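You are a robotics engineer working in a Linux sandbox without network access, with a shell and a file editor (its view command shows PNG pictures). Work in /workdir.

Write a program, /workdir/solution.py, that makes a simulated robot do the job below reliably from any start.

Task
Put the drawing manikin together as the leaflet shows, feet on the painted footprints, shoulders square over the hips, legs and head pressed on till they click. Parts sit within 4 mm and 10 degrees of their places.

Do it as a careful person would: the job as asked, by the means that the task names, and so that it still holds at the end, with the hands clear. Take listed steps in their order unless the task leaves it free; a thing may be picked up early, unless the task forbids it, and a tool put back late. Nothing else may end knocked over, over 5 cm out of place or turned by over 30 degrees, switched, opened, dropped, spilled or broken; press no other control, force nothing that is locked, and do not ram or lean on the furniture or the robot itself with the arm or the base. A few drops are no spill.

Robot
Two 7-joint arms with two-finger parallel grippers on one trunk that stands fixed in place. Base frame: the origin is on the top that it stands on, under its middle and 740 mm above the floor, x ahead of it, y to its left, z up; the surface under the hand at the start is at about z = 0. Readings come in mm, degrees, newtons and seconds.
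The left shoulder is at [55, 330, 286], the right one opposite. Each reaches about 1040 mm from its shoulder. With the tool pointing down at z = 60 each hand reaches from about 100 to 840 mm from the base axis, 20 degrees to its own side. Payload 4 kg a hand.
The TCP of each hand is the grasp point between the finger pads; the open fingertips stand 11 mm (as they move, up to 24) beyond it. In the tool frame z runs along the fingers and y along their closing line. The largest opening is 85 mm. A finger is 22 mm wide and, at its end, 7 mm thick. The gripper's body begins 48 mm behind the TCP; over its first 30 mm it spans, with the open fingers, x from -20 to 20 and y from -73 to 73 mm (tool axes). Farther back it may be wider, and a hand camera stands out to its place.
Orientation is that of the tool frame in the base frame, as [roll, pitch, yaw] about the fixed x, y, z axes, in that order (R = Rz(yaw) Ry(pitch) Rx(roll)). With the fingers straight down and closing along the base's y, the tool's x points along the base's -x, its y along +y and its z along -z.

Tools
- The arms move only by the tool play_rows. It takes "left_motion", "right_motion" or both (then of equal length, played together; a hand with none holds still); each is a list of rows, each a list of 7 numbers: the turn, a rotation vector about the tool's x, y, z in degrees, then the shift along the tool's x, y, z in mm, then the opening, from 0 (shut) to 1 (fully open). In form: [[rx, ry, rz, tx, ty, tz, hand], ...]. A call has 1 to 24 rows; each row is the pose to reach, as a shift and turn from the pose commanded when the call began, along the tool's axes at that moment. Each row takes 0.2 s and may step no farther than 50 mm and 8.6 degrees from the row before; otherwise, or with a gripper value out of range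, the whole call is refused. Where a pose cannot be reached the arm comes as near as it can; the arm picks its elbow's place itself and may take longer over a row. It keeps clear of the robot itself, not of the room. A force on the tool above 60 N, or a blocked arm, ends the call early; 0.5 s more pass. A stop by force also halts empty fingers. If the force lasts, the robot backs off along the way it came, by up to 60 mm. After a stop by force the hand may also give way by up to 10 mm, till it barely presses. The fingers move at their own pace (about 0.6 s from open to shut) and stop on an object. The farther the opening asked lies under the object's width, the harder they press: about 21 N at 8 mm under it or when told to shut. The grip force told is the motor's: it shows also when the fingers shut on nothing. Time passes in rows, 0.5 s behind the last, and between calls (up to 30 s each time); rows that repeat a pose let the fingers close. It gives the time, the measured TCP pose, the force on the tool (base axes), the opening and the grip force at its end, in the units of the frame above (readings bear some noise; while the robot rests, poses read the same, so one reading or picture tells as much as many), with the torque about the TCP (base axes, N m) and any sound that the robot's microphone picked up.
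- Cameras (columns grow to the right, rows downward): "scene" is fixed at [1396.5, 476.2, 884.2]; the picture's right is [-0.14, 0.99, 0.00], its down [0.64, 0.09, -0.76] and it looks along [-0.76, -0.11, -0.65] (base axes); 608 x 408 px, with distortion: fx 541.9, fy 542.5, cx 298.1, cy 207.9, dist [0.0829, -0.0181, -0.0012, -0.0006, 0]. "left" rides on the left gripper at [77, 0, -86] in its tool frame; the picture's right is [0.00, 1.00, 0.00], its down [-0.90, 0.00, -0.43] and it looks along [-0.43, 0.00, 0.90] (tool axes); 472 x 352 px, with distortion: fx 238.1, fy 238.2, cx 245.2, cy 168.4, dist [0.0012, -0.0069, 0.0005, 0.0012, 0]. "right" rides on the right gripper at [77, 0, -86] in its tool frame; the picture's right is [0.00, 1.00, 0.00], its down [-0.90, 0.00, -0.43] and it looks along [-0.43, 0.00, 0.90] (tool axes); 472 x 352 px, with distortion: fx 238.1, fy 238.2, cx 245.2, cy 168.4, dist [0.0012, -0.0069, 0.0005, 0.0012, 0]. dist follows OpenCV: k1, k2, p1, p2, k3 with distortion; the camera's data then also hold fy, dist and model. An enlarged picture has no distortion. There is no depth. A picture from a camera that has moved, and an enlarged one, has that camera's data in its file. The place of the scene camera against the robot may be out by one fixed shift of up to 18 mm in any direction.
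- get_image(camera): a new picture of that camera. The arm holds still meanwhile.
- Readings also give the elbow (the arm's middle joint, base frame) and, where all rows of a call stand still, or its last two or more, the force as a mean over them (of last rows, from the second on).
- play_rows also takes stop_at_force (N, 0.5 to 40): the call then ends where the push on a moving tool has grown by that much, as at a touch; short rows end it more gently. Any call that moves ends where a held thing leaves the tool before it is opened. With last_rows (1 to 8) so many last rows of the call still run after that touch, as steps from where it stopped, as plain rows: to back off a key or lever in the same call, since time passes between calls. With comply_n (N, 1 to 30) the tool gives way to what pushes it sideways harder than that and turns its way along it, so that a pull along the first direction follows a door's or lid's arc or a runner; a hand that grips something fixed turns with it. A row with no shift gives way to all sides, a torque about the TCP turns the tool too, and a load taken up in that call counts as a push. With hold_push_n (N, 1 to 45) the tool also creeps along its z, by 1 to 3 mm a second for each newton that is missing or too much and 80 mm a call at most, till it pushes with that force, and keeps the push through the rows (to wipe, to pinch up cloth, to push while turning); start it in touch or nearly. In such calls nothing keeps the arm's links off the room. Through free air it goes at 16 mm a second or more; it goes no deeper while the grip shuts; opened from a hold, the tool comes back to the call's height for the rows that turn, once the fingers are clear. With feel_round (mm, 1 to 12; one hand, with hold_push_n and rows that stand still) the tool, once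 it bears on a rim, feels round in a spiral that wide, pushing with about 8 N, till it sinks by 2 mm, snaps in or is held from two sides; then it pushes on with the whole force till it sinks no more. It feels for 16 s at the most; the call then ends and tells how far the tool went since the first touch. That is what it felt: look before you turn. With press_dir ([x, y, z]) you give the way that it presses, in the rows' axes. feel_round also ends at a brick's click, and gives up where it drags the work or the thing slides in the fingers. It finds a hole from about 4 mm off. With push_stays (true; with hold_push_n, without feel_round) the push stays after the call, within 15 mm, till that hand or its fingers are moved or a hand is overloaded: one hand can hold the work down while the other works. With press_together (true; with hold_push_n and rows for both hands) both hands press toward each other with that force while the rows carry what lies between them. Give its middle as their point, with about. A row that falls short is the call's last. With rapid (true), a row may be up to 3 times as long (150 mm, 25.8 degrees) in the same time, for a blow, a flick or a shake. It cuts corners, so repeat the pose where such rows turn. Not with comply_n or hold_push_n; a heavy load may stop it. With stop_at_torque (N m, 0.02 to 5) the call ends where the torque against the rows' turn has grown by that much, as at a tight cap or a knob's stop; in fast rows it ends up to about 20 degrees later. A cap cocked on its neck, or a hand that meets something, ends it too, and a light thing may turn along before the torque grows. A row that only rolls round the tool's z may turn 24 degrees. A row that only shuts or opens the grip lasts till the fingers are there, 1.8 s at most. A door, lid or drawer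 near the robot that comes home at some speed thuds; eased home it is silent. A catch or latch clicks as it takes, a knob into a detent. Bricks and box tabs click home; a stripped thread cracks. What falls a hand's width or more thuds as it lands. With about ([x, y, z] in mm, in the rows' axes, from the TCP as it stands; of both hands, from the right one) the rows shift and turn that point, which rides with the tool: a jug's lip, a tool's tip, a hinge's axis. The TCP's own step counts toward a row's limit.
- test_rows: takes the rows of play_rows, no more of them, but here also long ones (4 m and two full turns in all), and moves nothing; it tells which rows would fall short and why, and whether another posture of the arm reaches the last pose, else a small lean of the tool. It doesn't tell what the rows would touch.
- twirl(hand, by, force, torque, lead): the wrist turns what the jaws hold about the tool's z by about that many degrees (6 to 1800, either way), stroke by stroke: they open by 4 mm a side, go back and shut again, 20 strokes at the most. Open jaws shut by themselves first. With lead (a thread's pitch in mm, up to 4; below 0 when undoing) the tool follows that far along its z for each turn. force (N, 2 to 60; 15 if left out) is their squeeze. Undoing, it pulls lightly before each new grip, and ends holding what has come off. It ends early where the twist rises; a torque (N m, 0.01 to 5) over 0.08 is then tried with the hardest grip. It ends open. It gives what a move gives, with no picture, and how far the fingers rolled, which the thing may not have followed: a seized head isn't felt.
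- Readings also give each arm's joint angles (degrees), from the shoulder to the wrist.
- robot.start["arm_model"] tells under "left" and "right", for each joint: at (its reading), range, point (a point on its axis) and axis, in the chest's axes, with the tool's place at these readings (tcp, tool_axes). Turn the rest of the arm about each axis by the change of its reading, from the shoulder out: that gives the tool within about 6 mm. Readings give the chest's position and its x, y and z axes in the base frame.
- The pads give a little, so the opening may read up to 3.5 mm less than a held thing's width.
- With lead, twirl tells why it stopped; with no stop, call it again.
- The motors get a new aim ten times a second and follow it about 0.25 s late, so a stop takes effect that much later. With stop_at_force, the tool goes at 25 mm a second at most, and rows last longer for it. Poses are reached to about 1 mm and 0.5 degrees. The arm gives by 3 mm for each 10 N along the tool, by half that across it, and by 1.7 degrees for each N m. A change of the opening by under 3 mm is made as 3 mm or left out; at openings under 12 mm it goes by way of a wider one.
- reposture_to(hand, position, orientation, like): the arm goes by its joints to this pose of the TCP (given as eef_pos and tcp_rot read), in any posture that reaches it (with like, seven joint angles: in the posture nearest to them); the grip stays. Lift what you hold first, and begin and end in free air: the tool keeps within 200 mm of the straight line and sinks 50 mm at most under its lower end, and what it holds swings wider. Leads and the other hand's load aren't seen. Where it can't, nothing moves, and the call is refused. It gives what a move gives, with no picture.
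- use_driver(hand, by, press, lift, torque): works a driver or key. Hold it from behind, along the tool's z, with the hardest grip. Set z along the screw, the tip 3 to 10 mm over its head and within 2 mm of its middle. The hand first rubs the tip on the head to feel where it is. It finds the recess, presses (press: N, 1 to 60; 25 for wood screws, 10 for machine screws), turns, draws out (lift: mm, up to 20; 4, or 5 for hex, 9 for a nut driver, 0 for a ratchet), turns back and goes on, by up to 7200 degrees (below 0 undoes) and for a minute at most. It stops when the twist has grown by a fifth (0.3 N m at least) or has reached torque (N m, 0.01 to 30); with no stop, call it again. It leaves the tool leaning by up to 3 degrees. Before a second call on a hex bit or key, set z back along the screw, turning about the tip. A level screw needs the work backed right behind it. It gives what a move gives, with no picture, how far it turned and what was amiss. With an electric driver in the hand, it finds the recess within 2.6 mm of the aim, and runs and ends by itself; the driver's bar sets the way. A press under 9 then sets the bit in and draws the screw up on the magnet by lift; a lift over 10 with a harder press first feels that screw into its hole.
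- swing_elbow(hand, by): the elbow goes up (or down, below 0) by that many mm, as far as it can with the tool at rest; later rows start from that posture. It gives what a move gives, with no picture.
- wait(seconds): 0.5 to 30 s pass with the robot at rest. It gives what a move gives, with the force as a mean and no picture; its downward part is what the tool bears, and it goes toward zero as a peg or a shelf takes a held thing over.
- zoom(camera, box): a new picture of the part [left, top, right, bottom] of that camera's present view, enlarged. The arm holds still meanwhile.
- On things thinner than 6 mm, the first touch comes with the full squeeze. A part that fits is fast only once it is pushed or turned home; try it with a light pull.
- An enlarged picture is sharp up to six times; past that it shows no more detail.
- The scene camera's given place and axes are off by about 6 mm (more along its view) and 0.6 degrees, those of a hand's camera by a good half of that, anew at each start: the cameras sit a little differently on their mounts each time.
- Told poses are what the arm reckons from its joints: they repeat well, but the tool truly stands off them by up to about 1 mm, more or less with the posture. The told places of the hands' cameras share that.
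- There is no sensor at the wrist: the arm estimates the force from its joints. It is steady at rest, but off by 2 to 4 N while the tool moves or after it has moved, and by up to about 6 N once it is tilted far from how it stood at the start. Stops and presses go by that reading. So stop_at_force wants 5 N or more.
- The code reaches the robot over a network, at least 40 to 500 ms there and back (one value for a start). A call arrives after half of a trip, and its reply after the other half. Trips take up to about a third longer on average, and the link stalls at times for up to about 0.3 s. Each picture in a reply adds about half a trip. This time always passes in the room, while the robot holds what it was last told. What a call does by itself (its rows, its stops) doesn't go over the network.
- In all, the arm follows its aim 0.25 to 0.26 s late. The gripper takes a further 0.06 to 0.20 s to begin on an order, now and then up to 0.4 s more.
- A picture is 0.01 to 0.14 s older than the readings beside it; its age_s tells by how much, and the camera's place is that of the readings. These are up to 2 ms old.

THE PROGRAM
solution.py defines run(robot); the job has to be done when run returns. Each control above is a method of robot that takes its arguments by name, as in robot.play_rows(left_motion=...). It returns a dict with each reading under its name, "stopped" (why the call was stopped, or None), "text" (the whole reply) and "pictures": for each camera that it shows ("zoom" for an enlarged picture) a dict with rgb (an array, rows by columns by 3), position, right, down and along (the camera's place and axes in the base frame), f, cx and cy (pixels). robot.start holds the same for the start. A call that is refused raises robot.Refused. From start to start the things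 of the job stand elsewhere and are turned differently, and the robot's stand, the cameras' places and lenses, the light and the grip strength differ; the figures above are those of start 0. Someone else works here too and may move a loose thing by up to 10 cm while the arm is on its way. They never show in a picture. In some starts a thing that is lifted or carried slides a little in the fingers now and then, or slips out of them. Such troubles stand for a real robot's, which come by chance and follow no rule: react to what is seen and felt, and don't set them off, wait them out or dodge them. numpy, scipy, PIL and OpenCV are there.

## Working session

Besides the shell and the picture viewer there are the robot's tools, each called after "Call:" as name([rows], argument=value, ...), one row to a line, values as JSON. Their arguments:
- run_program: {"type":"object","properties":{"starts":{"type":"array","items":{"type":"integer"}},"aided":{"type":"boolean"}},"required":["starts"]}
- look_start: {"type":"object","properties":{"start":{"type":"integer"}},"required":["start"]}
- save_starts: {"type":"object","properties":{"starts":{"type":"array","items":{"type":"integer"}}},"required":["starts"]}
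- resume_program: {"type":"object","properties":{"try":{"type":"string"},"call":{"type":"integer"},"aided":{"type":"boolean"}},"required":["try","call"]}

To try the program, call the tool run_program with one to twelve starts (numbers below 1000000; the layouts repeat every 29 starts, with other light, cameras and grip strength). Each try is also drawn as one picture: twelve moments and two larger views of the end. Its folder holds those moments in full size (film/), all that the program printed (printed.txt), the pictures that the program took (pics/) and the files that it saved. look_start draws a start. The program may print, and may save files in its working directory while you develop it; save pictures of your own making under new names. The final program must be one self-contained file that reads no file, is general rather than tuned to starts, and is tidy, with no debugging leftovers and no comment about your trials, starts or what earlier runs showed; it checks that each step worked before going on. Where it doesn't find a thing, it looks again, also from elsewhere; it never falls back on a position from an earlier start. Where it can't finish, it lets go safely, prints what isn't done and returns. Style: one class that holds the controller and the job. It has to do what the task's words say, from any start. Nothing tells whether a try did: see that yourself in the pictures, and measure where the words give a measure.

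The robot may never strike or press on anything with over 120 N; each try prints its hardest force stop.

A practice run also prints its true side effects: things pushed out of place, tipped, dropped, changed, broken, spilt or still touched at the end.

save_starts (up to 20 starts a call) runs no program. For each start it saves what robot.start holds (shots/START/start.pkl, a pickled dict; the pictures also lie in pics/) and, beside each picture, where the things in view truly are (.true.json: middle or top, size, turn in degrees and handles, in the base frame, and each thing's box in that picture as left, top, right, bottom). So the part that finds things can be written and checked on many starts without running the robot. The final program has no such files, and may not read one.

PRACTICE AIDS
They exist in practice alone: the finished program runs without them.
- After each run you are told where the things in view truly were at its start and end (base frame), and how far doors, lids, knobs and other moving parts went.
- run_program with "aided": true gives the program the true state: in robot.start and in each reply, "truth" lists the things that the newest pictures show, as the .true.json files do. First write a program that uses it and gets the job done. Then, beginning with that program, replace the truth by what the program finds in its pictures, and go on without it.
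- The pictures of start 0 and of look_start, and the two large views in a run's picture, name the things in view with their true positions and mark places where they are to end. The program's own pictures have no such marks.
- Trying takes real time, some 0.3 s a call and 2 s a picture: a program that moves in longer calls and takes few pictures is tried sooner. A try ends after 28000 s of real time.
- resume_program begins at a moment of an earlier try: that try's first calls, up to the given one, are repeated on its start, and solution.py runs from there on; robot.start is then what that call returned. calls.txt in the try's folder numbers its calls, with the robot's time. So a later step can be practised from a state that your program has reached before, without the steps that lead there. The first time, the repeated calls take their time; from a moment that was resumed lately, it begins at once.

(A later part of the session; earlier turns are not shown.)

```bash
cd /workdir; cat src/10_head.py src/15_shapes.py src/17_parts.py
```

```text
"""Puts the drawing manikin together. Lengths are in mm, angles in degrees unless noted."""
from functools import cache
from types import SimpleNamespace

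import cv2
import numpy as np
from scipy.optimize import linprog
from scipy.sparse.csgraph import dijkstra
from scipy.spatial import ConvexHull
from scipy.spatial.distance import cdist
from scipy.spatial.transform import Rotation

HANDS = ("left", "right")
UP = np.array([0.0, 0.0, 1.0])
MAX_OPENING = 85.0
PICK_PLAY, PUT_PLAY = 14.0, 6.0  # how much wider than a part the fingers open to take it and to leave it
LINK_MARGIN = 8.0
SWING = 10.0  # more room for the hand while the arm changes its posture
JOINT_COSTS = np.array([0.3, 0.3, 0.2, 0.1, 0.15, 0.1, 0.1])


def changed(thing, **fields):
    """A copy of a record with some fields set anew."""
    return SimpleNamespace(**{**vars(thing), **fields})


# ---------------------------------------------------------------- poses

def unit(v):
    v = np.asarray(v, float)
    return v / np.maximum(np.linalg.norm(v, axis=-1, keepdims=True), 1e-9)


def pose(position=(0, 0, 0), axes=None):
    """A 4x4 pose."""
    result = np.eye(4)
    result[:3, 3] = position
    if axes is not None:
        result[:3, :3] = axes
    return result


def turn(axis, degrees):
    """A 4x4 turn about 'x', 'y' or 'z'."""
    i, j = {"x": (1, 2), "y": (2, 0), "z": (0, 1)}[axis]
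    c, s = np.cos(np.radians(degrees)), np.sin(np.radians(degrees))
    result = np.eye(4)
    result[i, i], result[i, j], result[j, i], result[j, j] = c, -s, s, c
    return result


def shift(x=0.0, y=0.0, z=0.0):
    return pose((x, y, z))


def inverse(a):
    return pose(-a[:3, :3].T @ a[:3, 3], a[:3, :3].T)


def squared(a):
    """A pose rid of rounding errors."""
    return pose(a[:3, 3], Rotation.from_matrix(a[:3, :3]).as_matrix())


def apply(a, points):
    return np.asarray(points, float) @ a[:3, :3].T + a[:3, 3]


def heading(a):
    return float(np.degrees(np.arctan2(a[1, 0], a[0, 0])))


def level(a):
    """A pose set flat on the table."""
    return shift(*a[:2, 3]) @ turn("z", heading(a))


def angle_between(u, v):
    return float(np.degrees(np.arccos(np.clip(unit(u) @ unit(v), -1, 1))))


def wrap(degrees, period=360.0):
    return (degrees + period / 2) % period - period / 2


def turning(a, b):
    """The angles between poses."""
    cosine = (np.sum(a[..., :3, :3] * b[..., :3, :3], (-2, -1)) - 1) / 2
    return np.degrees(np.arccos(np.clip(cosine, -1, 1)))


def apart(a, b):
    """Distance and angle between two poses."""
    return np.linalg.norm(a[:3, 3] - b[:3, 3]), turning(a, b)


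def between(a, b, long_way=False, step=45.0, step_angle=8.0):
    """Poses from a (left out) to b; long_way rolls the tool the other way round."""
    x, y, z, w = Rotation.from_matrix(a[:3, :3].T @ b[:3, :3]).as_quat()
    roll = wrap(2 * np.degrees(np.arctan2(z, w)))
    lean = Rotation.from_matrix(b[:3, :3] @ turn("z", -roll)[:3, :3] @ a[:3, :3].T).as_rotvec()
    if long_way:
        roll -= np.copysign(360, roll)
    way = b[:3, 3] - a[:3, 3]
    turning = np.hypot(roll, np.degrees(np.linalg.norm(lean)))
    count = int(max(np.linalg.norm(way) / step, turning / step_angle)) + 1
    return [pose(a[:3, 3] + way * s, Rotation.from_rotvec(lean * s).as_matrix() @ a[:3, :3]) @ turn("z", roll * s)
            for s in np.arange(1, count + 1) / count]


def block(place, half, corner=0.0):
    """An obstacle: a box about a pose, with its four edges along z rounded."""
    return SimpleNamespace(place=place, half=np.array(half, float) - (corner, corner, 0), corner=corner)


def rod(a, b, radius):
    a, b = np.asarray(a, float), np.asarray(b, float)
    axes = Rotation.align_vectors([b - a], [UP])[0].as_matrix()
    return block(pose((a + b) / 2, axes), (radius, radius, np.linalg.norm(b - a) / 2), radius)


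def gaps(points, radii, blocks, far=60.0):
    """For each set of spheres (n, k, 3), its gap to each obstacle (n, blocks), capped at far."""
    result = np.full((len(points), len(blocks)), far)
    if not len(points):
        return result
    middles = points.mean(0)
    spread = np.linalg.norm(points - middles, axis=2).max(0) + radii
    for i, b in enumerate(blocks):
        near = box_distance(middles, b) - spread < far
        if near.any():
            result[:, i] = np.minimum((box_distance(points[:, near], b) - radii[near]).min(1), far)
    return result


def box_distance(points, b):
    out = np.abs((points - b.place[:3, 3]) @ b.place[:3, :3]) - b.half
    return corner_distance(corner_distance(out[..., 0], out[..., 1]) - b.corner, out[..., 2])


def corner_distance(a, b):
    return np.hypot(np.maximum(a, 0), np.maximum(b, 0)) + np.minimum(np.maximum(a, b), 0)


def segment_distance(points, start, ends):
    """Distances of sets of points (n, k, 3) from the lines that run from one start to each of some ends (n, 3)."""
    points, lines = points - start, (ends - start)[:, None]
    share = np.clip((points * lines).sum(2) / (lines * lines).sum(2), 0, 1)
    return np.linalg.norm(points - share[..., None] * lines, axis=2)


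def carry(poses, points):
    """Points (k, 3) as each of some poses (n, 4, 4) places them: (n, k, 3)."""
    return points @ poses[:, :3, :3].transpose(0, 2, 1) + poses[:, None, :3, 3]


# ---------------------------------------------------------------- the robot's build

CAMERA_MOUNT = shift(77, 0, -86) @ turn("y", -25.5) @ turn("z", 90)
UPPER_ARM, FOREARM, WRIST_TO_TCP = 420.8, 314.4, 309.5


def fingertip(opening):
    """How far the fingertips stand beyond the TCP."""
    return np.sqrt(57.15 ** 2 - (opening / 2 - 5.6) ** 2) - 32.75


def hand_spheres(opening):
    """Spheres (x, y, z, radius) in the tool frame that cover the gripper, its camera and the wrist."""
    tip, side = fingertip(opening), opening / 2
    spheres = [(0, 0, -z, 43) for z in (90, 120, 150, 185, 220, 255)]
    spheres += [(55, 0, -112, 14), (84, 0, -97, 24), (-43, 0, -90, 23), (-43, 0, -110, 23)]
    for s in (-1, 1):
        spheres += [(x, s * (side + 3.6), tip - z, 3.6) for x in (-7.4, 7.4) for z in (5, 11, 18, 26, 34)]
        spheres += [(x, s * (side + 3.6), tip - 3.6, 3.6) for x in (-6, 0, 6)]
        spheres += [(0, s * (side + 7.5), tip - z, 7.5) for z in (13, 22, 31)]
        spheres += [(x, s * (side + 15), tip - 47, 12) for x in (-8, 8)]
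        spheres += [(0, s * (side + 65) / 2, (tip - 112) / 2, 19), (0, s * 54, -70, 21), (0, s * 18, -67, 22),
                    (62, s * 26, -156, 28)]
    return np.array(spheres, float)


def jaws(width, play):
    """Spheres that cover the hand both on a part and opened round it."""
    return np.vstack([hand_spheres(width), hand_spheres(width + play)])


def hand_gap(tools, spheres, blocks):
    """For each tool pose, the least gap between the hand and some obstacles."""
    return gaps(carry(tools, spheres[:, :3]), spheres[:, 3], blocks, 5.0).min(1)


def euler_zyz(axes, flipped):
    """Angles of the turns about z, y and z that give each of these matrices."""
    first = np.arctan2(axes[:, 1, 2], axes[:, 0, 2]) + flipped * np.pi
    second = np.arccos(np.clip(axes[:, 2, 2], -1, 1)) * (1 - 2 * flipped)
    third = np.arctan2(axes[:, 2, 1], -axes[:, 2, 0]) + flipped * np.pi
    return wrap(np.degrees(np.stack([first, second, third], 1)))


def read_arm(model, chest):
    """The arm's joint axes and tool pose with all joints at zero, in the base frame."""
    moved, points, axes = chest, [], []
    for point, axis, reading in zip(model["point"], unit(model["axis"]), model["at"]):
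        points.append(apply(moved, point))
        axes.append(moved[:3, :3] @ axis)
        back = Rotation.from_rotvec(-axis * np.radians(reading)).as_matrix()
        moved = moved @ pose(point - back @ point, back)
    axes = np.array(axes)
    cross = np.array([np.cross(np.eye(3), axis) for axis in axes])
    tool = moved @ pose(model["tcp"], Rotation.from_matrix(np.array(model["tool_axes"]).T).as_matrix())
    return SimpleNamespace(points=np.array(points), axes=axes, cross=cross, tool=tool,
                           signs=np.sign(axes.sum(1)), limits=np.array(model["range"], float),
                           shoulder=np.array([*points[0][:2], points[1][2]]))


def forward(arm, joints):
    """Joint points (n, 7, 3), joint axes (n, 7, 3) and tool poses (n, 4, 4) for joint angles (n, 7)."""
    count, radians = len(joints), np.radians(joints)
    turned, moved = np.tile(np.eye(3), (count, 1, 1)), np.zeros((count, 3))
    points, axes = np.empty((count, 7, 3)), np.empty((count, 7, 3))
    for i in range(7):
        points[:, i], axes[:, i] = turned @ arm.points[i] + moved, turned @ arm.axes[i]
        a = radians[:, i, None, None]
        turned = turned @ (np.eye(3) + np.sin(a) * arm.cross[i] + (1 - np.cos(a)) * (arm.cross[i] @ arm.cross[i]))
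        moved = points[:, i] - turned @ arm.points[i]
    tools = np.tile(np.eye(4), (count, 1, 1))
    tools[:, :3, :3], tools[:, :3, 3] = turned @ arm.tool[:3, :3], turned @ arm.tool[:3, 3] + moved
    return points, axes, tools


def approach(arm, joints, goal, rounds=3):
    """Least joint motion toward a tool pose, as the arm itself does it; also tells the miss."""
    for i in range(rounds + 1):
        points, axes, tools = forward(arm, joints)
        spin = Rotation.from_matrix(goal[:3, :3] @ tools[:, :3, :3].transpose(0, 2, 1)).as_rotvec()
        miss = np.hstack([goal[:3, 3] - tools[:, :3, 3], 300 * spin])
        if i == rounds:
            return joints, np.linalg.norm(miss, axis=1)
        jacobian = np.concatenate([np.cross(axes, tools[:, None, :3, 3] - points), 300 * axes], 2)
        square = jacobian.transpose(0, 2, 1) @ jacobian + 25 * np.eye(6)
        joints = joints + np.degrees(jacobian @ np.linalg.solve(square, miss[..., None]))[..., 0]


def within_reach(arm, tools):
    """Whether the wrist can get to where these tool poses need it."""
    reach = np.linalg.norm(tools[..., :3, 3] - WRIST_TO_TCP * tools[..., :3, 2] - arm.shoulder, axis=-1)
    return (reach > 250) & (reach < UPPER_ARM + FOREARM - 12)


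def postures(arm, goal):
    """Joint angles that reach a tool pose, for a range of elbow places."""
    if not within_reach(arm, goal):
        return np.empty((0, 7))
    way = goal[:3, 3] - WRIST_TO_TCP * goal[:3, 2] - arm.shoulder
    reach = np.linalg.norm(way)
    along = way / reach
    above = unit(UP - along * along[2])
    swivel = np.radians(np.arange(-75, 76, 12.5))[:, None]
    foot = (UPPER_ARM ** 2 - FOREARM ** 2 + reach ** 2) / (2 * reach)
    outward = np.cos(swivel) * above + np.sin(swivel) * np.cross(along, above)
    elbow = foot * along + np.sqrt(UPPER_ARM ** 2 - foot ** 2) * outward
    upper, lower = unit(elbow), unit(way - elbow)
    hinge = unit(np.cross(upper, lower))
    upper_axes, lower_axes = (np.stack([np.cross(hinge, z), hinge, z], 2) for z in (upper, lower))
    bend = np.degrees(np.arccos((upper * lower).sum(1)))[:, None]
    wrist = lower_axes.transpose(0, 2, 1) @ goal[:3, :3] @ arm.tool[:3, :3].T
    joints = np.vstack([np.hstack([euler_zyz(upper_axes, i), bend, euler_zyz(wrist, j)])
                        for i in (0, 1) for j in (0, 1)]) * arm.signs
    joints = joints[limit_room(arm, joints) > 0]
    if len(joints):
        joints, miss = approach(arm, joints, goal)
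        joints = joints[miss < 1.5]
    return joints


def hanging_postures(arm):
    """A spread of postures with the tool pointing down; the first ones fold the arm in an upright plane."""
    folded = [(a, b, 0, c, 0, 0, 0) for a in range(-165, 166, 15) for b in (-24, 24) for c in (112, 124)]
    limits = np.array([(-170, -55, -150, 60, 0, 0, -150), (170, 55, 150, 140, 0, 0, 150)])
    joints = np.vstack([folded, np.random.default_rng(1).uniform(*limits, (3000, 7))])
    _, axes, tools = forward(arm, joints)
    hinge, along = axes[:, 3] * arm.signs[3], tools[:, :3, 2]
    joints[:, 4] = np.degrees(np.arctan2(-hinge[:, 2], -np.cross(hinge, along)[:, 2])) * arm.signs[4]
    joints[:, 5] = np.degrees(np.arccos(-along[:, 2])) * arm.signs[5]
    return joints[limit_room(arm, joints) > 5]


def limit_room(arm, joints):
    """How far the nearest joint is from its end."""
    return np.minimum(joints - arm.limits[:, 0], arm.limits[:, 1] - joints).min(-1)


def link_spheres(points, axes):
    """Centres and radii of spheres along upper arm and forearm and round the rims of the elbow's drum."""
    shoulder, elbow, wrist, hinge = points[:, 1], points[:, 3], points[:, 5], axes[:, 3]
    centres = [shoulder + (elbow - shoulder) * s for s in (0.15, 0.25, 0.35, 0.45, 0.55, 0.66, 0.77, 0.88, 1.0)]
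    centres += [elbow + (wrist - elbow) * s for s in (0.17, 0.34, 0.5, 0.67, 0.84, 1.0)]
    radii = [70, 66, 62, 56, 53, 55, 57, 58, 49, 56, 53, 48, 46, 48, 50]
    along = axes[:, 2]
    across = np.cross(hinge, along)
    centres += [elbow + s * hinge + 32 * (np.cos(a) * along + np.sin(a) * across)
                for s in (-51, 51) for a in np.arange(8) * np.pi / 4]
    centres += [elbow + s * hinge for s in (-24, 24)]
    return np.stack(centres, 1), np.array(radii + [16] * 16 + [49] * 2) + LINK_MARGIN


# ---------------------------------------------------------------- shapes

AROUND = np.radians(np.arange(5.625, 360, 11.25))
CIRCLE = np.column_stack([np.cos(AROUND), np.sin(AROUND)])
SQUARISH = 2.73


def oval(z, a, b=None, power=2.0, at=(0, 0)):
    """A level circle, or a squarish oval with half axes a and b."""
    flat = np.sign(CIRCLE) * np.abs(CIRCLE) ** (2 / power) * (a, b or a) * 1.003 + at
    return np.column_stack([flat, np.full(len(flat), z)])


def rectangle(z, a, b, corner=0.0, at=(0, 0)):
    """A level rectangle with half sides a and b and rounded corners."""
    flat = np.sign(CIRCLE) * (a - corner, b - corner) + CIRCLE * corner + at
    flat = flat if corner else flat[::8]
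    return np.column_stack([flat, np.full(len(flat), z)])


def solid(tone, *rings):
    """A convex piece spanned by rings of points. Its tone is a key of EDGE_SIGNS."""
    points = np.vstack(rings)
    hull = ConvexHull(points)
    return SimpleNamespace(tone=tone, points=points[hull.vertices], planes=np.unique(hull.equations.round(4), axis=0),
                           volume=hull.volume)


def turned(tone, *profile, at=(0, 0)):
    """A convex piece turned about z, from pairs of height and radius."""
    return solid(tone, *(oval(z, radius, at=at) for z, radius in profile))


def peg(base, top, at=(0, 0)):
    return turned("steel", (base, 3), (top - 1, 3), (top, 2), at=at)


def mark(tone, ring, lift=0.05):
    """A line on a level face; lift leads from it up, or down, to the open air."""
    return SimpleNamespace(tone=tone, points=ring, lift=np.array([0, 0, lift]))


def form(pieces, marks=()):
    """A body made of convex pieces, with the marks that show on its faces."""
    centre = np.average([p.points.mean(0) for p in pieces], 0, [p.volume for p in pieces])
    return SimpleNamespace(pieces=pieces, marks=list(marks), points=np.vstack([p.points for p in pieces]), centre=centre)


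def joined(things):
    """One body, in the base frame, of several things as they stand."""
    pieces, marks = [], []
    for thing in things:
        back = inverse(thing.place)
        pieces += [changed(p, points=apply(thing.place, p.points), planes=p.planes @ back)
                   for p in SHAPES[thing.kind].pieces]
        marks += [changed(m, points=apply(thing.place, m.points), lift=thing.place[:3, :3] @ m.lift)
                  for m in SHAPES[thing.kind].marks]
    return form(pieces, marks)


def body_blocks(body, place):
    """Obstacles that cover a body."""
    blocks = []
    for piece in body.pieces:
        low, high = piece.points.min(0), piece.points.max(0)
        half, middle = (high - low) / 2, (high + low) / 2
        cut = half[0] + half[1] - np.abs(piece.points - middle)[:, :2].sum(1).max()
        blocks.append(block(place @ pose(middle), half, min(cut / 0.586, *half[:2])))
    return blocks


def body_spheres(body, place):
    """Spheres (x, y, z, radius) that fill a body."""
    spheres = []
    for piece in body.pieces:
        low, high = piece.points.min(0), piece.points.max(0)
        radius = max((high - low).min() / 2, 2.0)
        spans = np.maximum(high - low - 2 * radius, 0)
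        steps = [m + np.linspace(-s, s, int(np.ceil(s / radius - 0.1)) + 1) / 2 for m, s in zip((low + high) / 2, spans)]
        spheres += [(*centre, radius) for centre in apply(place, np.stack(np.meshgrid(*steps), -1).reshape(-1, 3))]
    return np.array(spheres)


def finger_pads(opening):
    """The pads and the fingers behind them, in the tool frame."""
    tip, pieces = fingertip(opening), []
    face = np.vstack([rectangle(0, 11, 19, 5.4, (0, tip - 19))[:16], [(-11, tip - 38, 0), (11, tip - 38, 0)]])
    for side in (-1, 1):
        inner = side * (opening / 2 + 0.3)
        pieces.append(solid("black", *(face[:, [0, 2, 1]] + (0, inner + side * y, 0) for y in (0, 6.8))))
        pieces.append(solid("black", *(rectangle(tip - z, 6.4, half, at=(0, inner + side * (6.8 + half)))
                                       for z, half in ((6, 2.6), (11, 3.6), (38, 3.6)))))
    return form(pieces)


def finger_links(opening):
    """Pieces that cover the palm and the links between it and the fingers."""
    tip, pieces = fingertip(opening), [solid("black", rectangle(-50, 21, 30), rectangle(-62, 26, 36))]
    for side in (-1, 1):
        inner = side * opening / 2
        pieces.append(solid("black", rectangle(tip - 38, 13.5, 5, at=(0, inner + side * 12)),
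                            rectangle(tip - 54, 19.5, 8, at=(0, inner + side * 12)),
                            rectangle(-62, 19.5, 9, at=(0, side * 18))))
        pieces.append(solid("black", rectangle(tip - 43, 13.5, 8, at=(0, inner + side * 15)),
                            rectangle(-64, 13.5, 10, at=(0, side * 63))))
    return form(pieces)


def lofted(*profile):
    """A piece of light wood with a squarish oval section, from triples of height and half axes."""
    return solid("light", *(oval(z, a, b, SQUARISH) for z, a, b in profile))


def mirrored(height, *profile):
    return profile + tuple((height - z, radius) for z, radius in profile)


def bore(height):
    """The marks of a countersunk hole through a part."""
    return [mark("hole", oval(1.3, 3.3), -1.4), mark("hole", oval(height - 1.3, 3.3), 1.4)]


LEAFLET_LEAN = turn("x", -26)
PLINTH_ON_BOARD, RACK_ON_BOARD = shift(0, 30, 10), shift(250, 80, 10)
TABLE = rectangle(0, 885, 390, at=(0, 130))

# Each shape's origin is where it is seated; z is up and a standing figure faces -y.
SHAPES = {
    "plinth": form(
        [turned("dark", (0, 62), (16, 62), (20, 57.8)), peg(20, 32, (-14, 0)), peg(20, 32, (14, 0))],
        [mark("white", rectangle(20, 10.8, 20.25, 6, (x, -12))) for x in (-14, 14)]),
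    "rack": form([solid("dark", rectangle(0, 27.1, 13, 0.9), rectangle(125, 27.1, 13, 0.9))]),
    "board": form([solid("grey", rectangle(0, 380, 150), rectangle(10, 380, 150))]),
    "leaflet": form([solid("white", *(apply(LEAFLET_LEAN, rectangle(z, 210, 2, at=(0, 2))) for z in (0, 297)))]),
    "stud": form([turned("dark", (0, 3.2), (9, 3.2))]),
    "leg": form([
        solid("light", *(rectangle(z, 8.45 - d, 20 - d, 5.8 - d, (0, -11))
                         for z, d in ((0, 1), (1, 0), (6.8, 0), (8.3, 1.4)))),
        turned("dark", (8.3, 6.7), (12.7, 7.35), (17.9, 6)),
        turned("light", (17.9, 6.2), (40.2, 7.95), (53, 8.7), (64.1, 7.45)),
        turned("dark", (64.1, 6), (66.5, 7.8), (71.2, 7.8), (73.8, 5.8)),
        turned("light", (73.8, 7.95), (96, 10.35), (112.2, 11.35), (120.5, 10.4)),
        turned("dark", (120.5, 10.3), (125.2, 8.8), (128.3, 7.45)), peg(128.3, 139)],
        [mark("crease", oval(128.3, 7.45))]),
    "hips": form([lofted((0, 24.85, 14.8), (4, 26.95, 16), (16, 25.95, 15.2), (28.1, 21.85, 12.95), (30.1, 19.3, 11.5)),
                  peg(30.1, 62)], [mark("crease", oval(30.1, 19.3, 11.5, SQUARISH))]),
    "ball": form([turned("dark", *mirrored(20, (0, 9.5), (3.4, 12.1), (6.7, 13.4), (9.8, 13.75)))],
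                 bore(20) + [mark("crease", oval(20, 9.5)), mark("crease", oval(0, 9.5), -0.05)]),
    "chest": form([lofted((0, 15.4, 10.2), (3, 19.95, 11.9), (22.3, 26, 15.65), (36.3, 28.3, 16.9), (48, 28.3, 16.7),
                          (51, 26.4, 15.7)), peg(51, 73.3)],
                  [mark("hole", rectangle(49.55, 1.65, 4.15, at=(x, 0)), 1.55) for x in (-19.1, 19.1)]
                  + [mark("crease", oval(51, 26.4, 15.7, SQUARISH))]),
    "arm": form([
        turned("dark", (6.1, 4), (2.55, 8), (-2, 9.35), (-4.1, 9.4), (-7.4, 9), (-11.5, 7.5), at=(20.5, 0)),
        turned("light", (-11.5, 7.6), (-25.9, 8), (-48.4, 6), at=(20.5, 0)),
        turned("dark", (-48.4, 4.3), (-50.2, 6.1), (-54.8, 6.1), (-56.5, 4.3), at=(20.5, 0)),
        turned("light", (-56.5, 6.05), (-66.4, 6.6), (-89.5, 4.2), at=(20.5, 0)),
        solid("light", *(oval(z, a, b, at=(20.5, 0)) for z, a, b in
                         ((-89.5, 2.5, 3.35), (-97.6, 4, 6.7), (-106.8, 3.6, 6), (-112.7, 1.8, 3)))),
        solid("steel", *(rectangle(z, 9.5, 3.7, at=(8.25, 0)) for z in (0, 3.3))),
        solid("steel", *(rectangle(z, 1.25, 3.7) for z in (-10, 0)))]),
    "neck": form([turned("dark", *mirrored(12, (0, 6.5), (1, 7.5)))], bore(12)),
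    "head": form([turned("light", (0, 6.8), (4, 9.6), (11, 12.3), (19.5, 13.5), (23.5, 13.3), (28.5, 12.1),
                         (33.7, 8.9), (36.4, 4))],
                 [mark("crease", oval(28.5, 12.1)), mark("crease", oval(33.7, 8.9)), mark("hole", oval(1.3, 3.3), -1.4)]),
}


# ---------------------------------------------------------------- parts

def part(seats, rests_on, entry, sites, spins=1, flips=False, clicks=False, drops=(0,)):
    """How a part joins the figure.

    seats: its poses on the plinth; rests_on: the parts that show where that is; entry: how far it slides on;
    sites: where to grip it, as x, z and the widths across y and x; spins and flips: how it may be turned;
    drops: how far above its seat it may be left to slide down its peg."""
    return SimpleNamespace(seats=seats, rests_on=rests_on, entry=entry, sites=sites, spins=spins, flips=flips,
                           clicks=clicks, drops=drops)


PARTS = {
    "leg": part([shift(x, 0, 20) for x in (-14, 14)], ["plinth"], 12, [(0, 110, 22.7, 22.7), (0, 48, 17.5, 17.5)],
                clicks=True),
    "hips": part([shift(z=148.3)], ["leg"], 10.7, [(0, 10, 32, 53.6)], spins=2),
    "ball": part([shift(z=178.4)], ["hips"], 32, [(0, 10, 27.5, 27.5)], spins=12, flips=True, drops=(0, 6)),
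    "chest": part([shift(z=198.4)], ["hips", "ball"], 12, [(0, 40, 33.8, 56.6)], spins=2),
    "arm": part([turn("z", a) @ shift(19.1, 0, 249.4) for a in (0, 180)], ["chest"], 10,
                [(20.5, -4, 18.8, 18.8), (20.5, -26, 16, 16), (20.5, -62, 13, 13)]),
    "neck": part([shift(z=249.4)], ["chest"], 22.3, [(0, 6, 15, 15)], spins=12, flips=True, drops=(0, 4, 8)),
    "head": part([shift(z=261.4)], ["chest", "neck"], 10.3, [(0, 19, 27, 27)], spins=12, clicks=True),
}
ORDER = [kind for kind in PARTS for _ in PARTS[kind].seats]
RACK_SLOTS = [RACK_ON_BOARD @ turn("z", a) @ shift(19.1, 0, 125.3) @ turn("y", 3) for a in (0, 180)]


@cache
def symmetries(kind):
    """The poses in which a part fills the same room as it does unmoved."""
    spins = [turn("z", 360 * i / PARTS[kind].spins) for i in range(PARTS[kind].spins)]
    flip = shift(z=SHAPES[kind].points[:, 2].max()) @ turn("x", 180)
    return spins + [spin @ flip for spin in spins if PARTS[kind].flips]


def tilt(poses):
    """How far tools are from pointing straight down."""
    return np.degrees(np.arccos(np.clip(-poses[..., 2, 2], -1, 1)))


def is_upright(kind, place):
    """Whether a part stands as it does in the figure."""
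    return place[2, 2] > 0.98 or (PARTS[kind].flips and place[2, 2] < -0.98)


def grips_of(thing):
    """Ways to grip a part as it rests: tool poses in its frame, each with its width, site and drawback."""
    up, found = thing.place[2, :3], []
    level = np.degrees(np.arctan2(up[1], up[0])) if np.hypot(*up[:2]) > 0.2 else 0.0
    offsets = (0,) if is_upright(thing.kind, thing.place) else (0, -4, 4)
    for rank, (x, z, across_y, across_x) in enumerate(PARTS[thing.kind].sites):
        for spin in np.arange(0, 360, 15) + level if across_y == across_x else (0, 90, 180, 270):
            width = across_x if spin % 180 == 90 else across_y
            for lean in range(-165, 181, 15):
                site = shift(x, 0, z) @ turn("z", spin) @ turn("y", lean) @ turn("x", 180)
                if tilt(thing.place @ site) < 62 and abs(up @ site[:3, 1]) < 0.45:
                    found += [SimpleNamespace(tool=site @ shift(off, 0, depth - fingertip(width)), width=width, site=site,
                                              drawback=25 * rank + (width - across_y) + 120 / depth + 8 * abs(off))
                              for depth in (4.5, 6, 8, 11, 15) for off in offsets]
    return found


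def room_blocks(board):
    """The table, the board, and the wall with its shelf, brackets and peg rail."""
    boxes = [((-2000, -2000, -500), (2000, 2000, 0)), ((-380, -150, 0), (380, 150, 10)),
             ((-2000, 524, 0), (2000, 1500, 2000)), ((-2000, 290, 737), (2000, 1500, 2000)),
             ((-510, 500, 405), (130, 1500, 510))]
    boxes += [((x - 25, 430, 432), (x + 25, 1500, 482)) for x in (-390, -190, 10)]
    boxes += [((x - 60, 390, 590), (x + 60, 1500, 800)) for x in (-620, 620)]
    return [block(board @ pose(np.add(low, high) / 2), np.subtract(high, low) / 2) for low, high in boxes]
```

```bash
cd /workdir; cat src/20_vision.py src/25_detect.py
```

```text
# ---------------------------------------------------------------- pictures

# How warmth and brightness tend to drop across the outline of each tone.
EDGE_SIGNS = {"light": (1, 0), "dark": (1, 0), "steel": (-0.5, 0), "black": (0, -1), "white": (-1, 1),
              "grey": (-1, 0), "hole": (0, -1), "crease": (0, 0)}


def tints(colours):
    """Log ratios of red to green and of green to blue."""
    return -np.diff(np.log(colours + 4), axis=-1)


def read_view(picture, camera):
    """A picture with its camera's pose; hiders and load will list what stands in the way."""
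    image = cv2.GaussianBlur(picture["rgb"].astype(np.float32), (0, 0), 0.8)
    return SimpleNamespace(image=image, camera=camera, f=picture["f"], centre=np.array([picture["cx"], picture["cy"]]),
                           size=np.array(image.shape[1::-1]), hiders=[], load=[])


def shrunk(view, factor):
    image = cv2.resize(view.image, None, fx=factor, fy=factor, interpolation=cv2.INTER_AREA)
    return changed(view, image=image, f=view.f * factor, centre=(view.centre + 0.5) * factor - 0.5,
                   size=np.array(image.shape[1::-1]))


def project(view, points):
    """Pixels and depths of points."""
    local = (points - view.camera[:3, 3]) @ view.camera[:3, :3]
    depth = np.maximum(local[..., 2], 1.0)
    return local[..., :2] / depth[..., None] * view.f + view.centre, depth


def on_level(view, pixels, height):
    """The points at a height that show at some pixels."""
    rays = (pixels - view.centre) / view.f @ view.camera[:3, :2].T + view.camera[:3, 2]
    return view.camera[:3, 3] + rays * (height - view.camera[2, 3]) / np.minimum(rays[..., 2:], -0.05)


def in_frame(view, pixels, border=0.0):
    return ((pixels >= border) & (pixels <= view.size - 1 - border)).all(-1)


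def sample(image, pixels):
    """Values of an image at a two-dimensional array of pixels."""
    return cv2.remap(image, pixels.astype(np.float32), None, cv2.INTER_LINEAR, borderMode=cv2.BORDER_REPLICATE)


def hidden(view, points, body, place, grow):
    """Which points a body, grown by so much, hides from the camera."""
    back = inverse(place)
    eye, points = apply(back, view.camera[:3, 3]), apply(back, points)
    result, rays = np.zeros(len(points), bool), unit(points - eye)
    for piece in body.pieces:
        middle = piece.points.mean(0)
        reach = np.linalg.norm(piece.points - middle, axis=1).max() + abs(grow)
        open_ones = np.flatnonzero(~result & (np.linalg.norm(np.cross(rays, middle - eye), axis=1) < reach))
        slope = (points[open_ones] - eye) @ piece.planes[:, :3].T
        slope[np.abs(slope) < 1e-9] = 1e-9
        crossing = (grow - piece.planes[:, 3] - piece.planes[:, :3] @ eye) / slope
        enters = np.where(slope < 0, crossing, 0.0).max(1)
        result[open_ones] = enters < np.where(slope > 0, crossing, 1.0).min(1)
    return result


def in_sight(view, points):
    """Which points are in the picture and behind nothing else that is known."""
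    pixels, depth = project(view, points)
    seen = in_frame(view, pixels, 3) & (depth > 20)
    for body, place, grow in view.hiders:
        seen[seen] = ~hidden(view, points[seen], body, place, grow)
    return seen


def outline(view, body, place, spacing=1.0):
    """Points on the edges that a body shows, with their pixels, outward normals and piece or mark."""
    found, lifts = [], [np.zeros(3)] * len(body.pieces) + [place[:3, :3] @ m.lift for m in body.marks]
    for owner, item in enumerate(body.pieces + body.marks):
        loop = apply(place, item.points)
        pixels, depth = project(view, loop)
        order = cv2.convexHull(pixels.astype(np.float32), returnPoints=False)[:, 0]
        loop, pixels, depth = (a[np.r_[order, order[0]]] for a in (loop, pixels, depth))
        sides = np.diff(pixels, axis=0)
        run = np.r_[0, np.cumsum(np.linalg.norm(sides, axis=1) + 1e-6)]
        step = max(3.0, spacing * view.f / depth.mean(), run[-1] / 250)
        stops = np.arange(step / 2, run[-1], step)
        side = np.searchsorted(run, stops) - 1
        share = (stops - run[side]) / np.diff(run)[side]
        share = share * depth[side] / (share * depth[side] + (1 - share) * depth[side + 1])
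        points = loop[side] + share[:, None] * (loop[side + 1] - loop[side])
        normals, plain = unit(sides[side])[:, ::-1] * (1, -1), np.ones(len(side), bool)
        if lifts[owner].any():
            sunk = project(view, points + lifts[owner])[0] - project(view, points)[0]
            plain = (sunk * normals).sum(1) > -1.2 * view.f / depth.mean()
            plain &= unit(view.camera[:3, 3] - loop[0]) @ unit(lifts[owner]) > 0.3
        found.append(np.column_stack([points, normals, np.full(len(side), owner)])[plain])
    found = np.vstack(found)
    found = found[in_sight(view, found[:, :3])]
    found = found[~hidden(view, found[:, :3] + np.array(lifts)[found[:, 5].astype(int)], body, place, -0.15)]
    pixels, depth = project(view, found[:, :3])
    owners, signs = found[:, 5].astype(int), np.array([EDGE_SIGNS[item.tone] for item in body.pieces + body.marks])
    return SimpleNamespace(points=found[:, :3], pixels=pixels, normals=found[:, 3:5], owners=owners,
                           signs=signs[owners], scale=view.f / depth)


def find_edges(view, line, reach):
    """For outline points, how many mm outward the best edge within reach lies, and how far to trust it."""
    span = max(2.5, reach * np.median(line.scale))
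    step = max(0.5, span / 14)
    offsets = np.arange(-np.ceil(span / step) - 2, np.ceil(span / step) + 3) * step
    across = line.pixels[:, None] + offsets[:, None] * line.normals[:, None]
    sideways = line.normals[:, None, ::-1] * (1.5, -1.5)
    colours = sum(sample(view.image, across + s * sideways) for s in (-1, 0, 1)) / 3
    drop = colours[:, :-4] - colours[:, 4:] if step < 0.8 else colours[:, 1:-3] - colours[:, 3:-1]
    drop /= 25 + colours.mean((1, 2), keepdims=True)
    tint = tints(colours + 8)
    fading = tint[:, :-4] - tint[:, 4:]
    contrast = np.hypot(np.abs(drop).mean(2), 1.5 * np.linalg.norm(fading, axis=2))
    expected = line.signs[:, :1] * (fading @ (1, 0.5)) / 0.06 + line.signs[:, 1:] * drop.mean(2) / 0.15
    fitting = (1 + np.clip(expected, -0.85, 2))[:, 1:-1]
    offsets, inner = offsets[3:-3], contrast[:, 1:-1]
    peaks = (inner >= contrast[:, :-2]) & (inner >= contrast[:, 2:])
    merit = peaks * np.sqrt(inner) * fitting * np.exp(-0.5 * (offsets / span) ** 2)
    best, rows = merit.argmax(1), np.arange(len(merit))
    before, top, after = (contrast[rows, best + i] for i in range(3))
    fine = np.clip(0.5 * (after - before) / np.maximum(2 * top - before - after, 1e-6), -0.5, 0.5)
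    misses = (offsets[best] + fine * step) / line.scale
    trust = peaks.any(1) * np.clip(top / 0.12 - 0.25, 0, 1) * np.minimum(fitting[rows, best] / 2, 1)
    return misses, trust * in_sight(view, line.points + misses[:, None] * line.normals @ view.camera[:3, :2].T)


def edge_equations(view, body, place, reach):
    """Weighted outline points: how each one's edge moves as the point does, and how far it has to."""
    line = outline(view, body, place, max(1.0, reach / 2))
    if len(line.points) < 3:
        return np.empty((0, 3)), np.empty((0, 3)), np.empty(0)
    misses, trust = find_edges(view, line, reach)
    slant = ((line.pixels - view.centre) * line.normals).sum(1) / view.f
    pulls = np.column_stack([line.normals, -slant]) @ view.camera[:3, :3].T
    blur = np.hypot(0.12, 0.5 / line.scale)
    weights = np.sqrt(trust) / (1 + (misses / np.maximum(blur, reach / 3)) ** 2) / (3 * blur)
    return line.points, pulls * weights[:, None], misses * weights


def fit(views, body, pivot, doubt, widest=4.0, start=None):
    """The motion that lays a body's outline on the edges in the pictures, sought at first so many mm round it.

    doubt tells how far (mm, degrees) the body may be out along and about the axes of the pose pivot."""
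    stiffness = 1 / (np.array(doubt, float) * ((1,) * 3 + (np.pi / 180,) * 3)) ** 2
    pivot = squared(pivot)
    moved = np.eye(4) if start is None else inverse(pivot) @ start @ pivot
    for reach in [*np.geomspace(widest, 0.5, int(3 * np.log(widest / 0.5)) + 2), 0.5]:
        place = pivot @ moved @ inverse(pivot)
        numbers = np.r_[moved[:3, 3], Rotation.from_matrix(moved[:3, :3]).as_rotvec()]
        points, pulls, misses = map(np.concatenate, zip(*(edge_equations(v, body, place, reach) for v in views)))
        pulls = pulls @ pivot[:3, :3]
        rows = np.hstack([pulls, np.cross(apply(inverse(pivot), points) - moved[:3, 3], pulls)])
        step = np.linalg.solve(rows.T @ rows + np.diag(stiffness), rows.T @ misses - stiffness * numbers)
        moved = pose(moved[:3, 3] + step[:3], Rotation.from_rotvec(step[3:]).as_matrix() @ moved[:3, :3])
    return squared(pivot @ moved @ inverse(pivot))


def agreement(views, body, place):
    """The least share of a body's outline that lies on edges, over the views that show enough of it."""
    shares = []
    for view in views:
        line = outline(view, body, place)
        each = np.maximum(1.0, 3 / line.scale)
        if each.sum() > 25:
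            misses, trust = find_edges(view, line, 1.2)
            shares.append(each @ ((trust > 0.15) & (np.abs(misses) < np.hypot(0.45, 0.9 / line.scale))) / each.sum())
    return min(shares, default=0.0)


def best_fit(views, body, pivot, doubt, reach):
    """As fit, but tried anew from all round the result while that agrees poorly. Also tells the agreement."""
    nudges = [pivot @ pose(n[:3], Rotation.from_rotvec(n[3:], degrees=True).as_matrix()) @ inverse(pivot)
              for n in np.vstack([np.diag(doubt), -np.diag(doubt)]) * 1.5 if np.abs(n).max() > 3.5]
    best, starts = (np.eye(4), -1.0), [np.eye(4)]
    while best[1] < 0.8 and starts:
        fits = [fit(views, body, pivot, doubt, reach, start) for start in starts]
        moved, share = max(((m, agreement(views, body, m)) for m in fits), key=lambda pair: pair[1])
        if share < best[1] + 0.04:
            break
        best, starts = (moved, share), [moved @ nudge for nudge in nudges]
    return best


# ---------------------------------------------------------------- finding things

def paint(view, points, canvas, value=1):
    """Fills on a canvas what a convex set of points covers."""
    local = apply(inverse(view.camera), points)
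    front, back = local[local[:, 2] > 10], local[local[:, 2] <= 10]
    if len(front):
        share = (front[:, None, 2:] - 10) / (front[:, None, 2:] - back[:, 2:])
        local = np.vstack([front, (front[:, None] + share * (back - front[:, None])).reshape(-1, 3)])
        pixels = (local[:, :2] / local[:, 2:] * view.f + view.centre).astype(np.float32)
        cv2.fillConvexPoly(canvas, np.round(8 * cv2.convexHull(pixels)).astype(np.int32), value, cv2.LINE_8, 3)
    return canvas


def blank(view):
    return np.zeros(view.size[::-1], np.uint8)


def silhouette(view, body, place):
    """A canvas with 1 where a body shows light wood, 2 for dark wood and 3 for anything else."""
    canvas, eye = blank(view), apply(inverse(place), view.camera[:3, 3])
    for piece in sorted(body.pieces, key=lambda p: -np.linalg.norm(p.points.mean(0) - eye)):
        paint(view, apply(place, piece.points), canvas, {"light": 1, "dark": 2}.get(piece.tone, 3))
    return canvas


def disc(radius):
    size = 2 * int(round(radius)) + 1
    return cv2.getStructuringElement(cv2.MORPH_ELLIPSE, (size, size))


def uncovered(view):
    """Where no hider shows in a view."""
    covered = blank(view)
    for body, place, grow in view.hiders:
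        distance = np.linalg.norm(apply(place, body.centre) - view.camera[:3, 3])
        covered |= cv2.dilate(silhouette(view, body, place), disc(min(2 * grow * view.f / distance, 20)))
    return covered == 0


def border_pairs(corners, gap, warmer, brighter=0.0, spacing=40.0):
    """Pairs of points just inside and outside a flat outline, and how the inner one should differ."""
    found, middle = [], corners.mean(0)
    for a, b in zip(corners, np.roll(corners, -1, 0)):
        count, along = int(np.linalg.norm(b - a) / spacing) + 1, unit(b - a)
        inward = gap * unit(middle - a - along * (along @ (middle - a)))
        found += [(*(p + inward), *(p - inward), warmer, brighter)
                  for p in a + (np.arange(count)[:, None] + 0.5) / count * (b - a)]
    return np.array(found)


def board_pairs(gap):
    """Pairs of points that tell the grey board from the table, and the plinth and the rack from the board."""
    pairs = [border_pairs(rectangle(10, 380, 150), gap, -1),
             border_pairs(apply(PLINTH_ON_BOARD, oval(15, 61)[::2]), gap, 1, -0.3)]
    on_rack = [apply(RACK_ON_BOARD, [(0, 0, z), (x, y, z)]) for z in (40, 70, 100) for x, y in CIRCLE[::8] * (45 + gap)]
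    return np.vstack(pairs + [(*inner, *outer, 1, -0.3) for inner, outer in on_rack])


def leaflet_pairs(gap):
    return border_pairs(apply(LEAFLET_LEAN, [(-210, 0, 0), (210, 0, 0), (210, 0, 297), (-210, 0, 297)]), gap, -1, 0.5, 25)


def best_stand(views, pairs, around, spans, steps):
    """The pose, shifted and turned on the level from a given one, at which pairs of points differ as they should."""
    xs, ys, yaws = (np.arange(-span, span + 0.01, step) for span, step in zip(spans, steps))
    shifts = np.stack(np.meshgrid(xs, ys, [0]), -1).reshape(-1, 1, 3) @ around[:3, :3].T
    scores = np.zeros((len(yaws), len(shifts)))
    for view in views:
        logs = np.log(view.image + 10)
        looks = np.dstack([logs[..., 0] - logs[..., 2], logs.mean(2)])
        looks[~uncovered(view)] = np.nan
        looks[[0, -1]] = looks[:, [0, -1]] = np.nan
        for score, yaw in zip(scores, yaws):
            inner, outer = (sample(looks, project(view, apply(around @ turn("z", yaw), points) + shifts)[0])
                            for points in (pairs[:, :3], pairs[:, 3:6]))
            score += np.nansum(np.tanh(((inner - outer) * pairs[:, 6:]).sum(2) / 0.12), 1)
    i, j = np.unravel_index(scores.argmax(), scores.shape)
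    return pose(shifts[j, 0]) @ around @ turn("z", yaws[i])


def board_top(view, board):
    """Where a view looks at the inner part of the board."""
    return paint(view, apply(board, rectangle(10, 373, 143)), blank(view)) > 0


def wood_maps(view, board, grey):
    """How surely each pixel shows light and dark wood (1) or bare table or board (-1); grey is the board's tint."""
    tint = tints(view.image) - grey
    limit = np.where(board_top(view, board)[..., None], (0.11, 0.14), (0.155, 0.245))
    limit = limit * (170 / np.clip(view.image[..., 1:2], 40, None)) ** 0.35
    wood = np.clip(((tint - limit) / 0.03).max(2), -1, 1)
    wood *= np.clip((view.image.mean(2) - 10) / 20, 0, 1) * np.clip((254 - view.image[..., 1]) / 6, 0, 1)
    wood *= uncovered(view) * paint(view, apply(board, TABLE), blank(view))
    light = np.clip((tint @ (-1.2, 1) + 0.015) / 0.06, 0, 1)
    return np.dstack([np.minimum(wood, wood * share) for share in (light, 1 - light)]).astype(np.float32)


def wood_patches(view, maps):
    """The patches of wood, largest first, each with its mask, its area and its corners on the ground."""
    scale = view.f / project(view, on_level(view, view.size / 2, 20))[1]
    wood = cv2.morphologyEx((maps.sum(2) > 0.3).astype(np.uint8), cv2.MORPH_OPEN, disc(1.4 * scale))
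    count, labels, stats, middles = cv2.connectedComponentsWithStats(cv2.dilate(wood, disc(1.5 * scale)))
    patches = []
    for i in range(1, count):
        mask, middle = (labels == i) & (wood > 0), on_level(view, middles[i], 20)
        corners = stats[i, :2] + stats[i, 2:4] * np.array([(0, 0), (0, 1), (1, 0), (1, 1)])
        patches.append(SimpleNamespace(mask=mask, pixel=middles[i], middle=middle, corners=on_level(view, corners, 20),
                                       area=mask.sum() * (project(view, middle)[1] / view.f) ** 2))
    return sorted((patch for patch in patches if patch.area > 16), key=lambda patch: -patch.area)


def slide(view, maps, body, place, reach):
    """Shifts a body on the level, by up to so many pixels, to where it covers most wood.

    Tells its pose, the wood that it covers and its size, both in pixels."""
    canvas = silhouette(view, body, place)
    x, y, width, height = cv2.boundingRect(canvas)
    if not width:
        return place, 0.0, 1.0
    template = (canvas[y:y + height, x:x + width, None] == (1, 2)).astype(np.float32)
    window = cv2.copyMakeBorder(maps, *[reach] * 4, cv2.BORDER_CONSTANT)[y:y + height + 2 * reach, x:x + width + 2 * reach]
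    _, most, _, at = cv2.minMaxLoc(cv2.matchTemplate(window, template, cv2.TM_CCORR))
    centre = apply(place, body.centre)
    moved = on_level(view, project(view, centre)[0] + at - reach, centre[2])
    return pose(moved - centre) @ place, most, max(template.sum(), 1.0)


@cache
def rest_poses(kind):
    """The poses, round its centre, in which a part can rest on a level top, with the height of its centre."""
    body = SHAPES[kind]
    planes = ConvexHull(body.points - body.centre).equations
    downs, heights = planes[:, :3], -planes[:, 3]
    balanced = ((downs * heights[:, None]) @ downs.T - heights).max(1) < 0.05
    steady = np.flatnonzero(balanced & (downs[:, 2] < 0.9) & (heights < 72))
    poses = []
    for i in steady[np.argsort(heights[steady])]:
        if all(angle_between(same[:3, :3] @ downs[i], -other[2, :3]) > 25 for other in poses for same in symmetries(kind)):
            axes = Rotation.align_vectors([-UP], [downs[i]])[0].as_matrix()
            poses.append(pose((0, 0, heights[i]), axes) @ pose(-body.centre))
    turned_poses = []
    for rest in poses:
        for place in (turn("z", yaw) @ rest for yaw in range(0, 360, 15)):
            if all(difference(kind, place, other) > 11 for other in turned_poses[-24:]):
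                turned_poses.append(place)
    return turned_poses


def difference(kind, a, b):
    """The angle between two poses of a part, as far as it shows."""
    if PARTS[kind].spins > 2:
        angle = angle_between(a[:3, 2], b[:3, 2])
        return min(angle, 180 - angle) if PARTS[kind].flips else angle
    return turning(a @ np.array(symmetries(kind)), b).min()


def settled(body, place, ground):
    """Where a body comes to rest when it is let down; ground gives the heights under points."""
    for _ in range(6):
        points, centre = apply(place, body.points), apply(place, body.centre)
        arms = points - centre
        lifts = np.column_stack([np.ones(len(arms)), arms[:, 1], -arms[:, 0]])
        step = linprog((1, 0, 0), -lifts, points[:, 2] - ground(points), bounds=[(None, None)] + [(-0.1, 0.1)] * 2).x
        place = pose(centre + step[0] * UP, Rotation.from_rotvec((*step[1:], 0)).as_matrix()) @ pose(-centre) @ place
    return place
```

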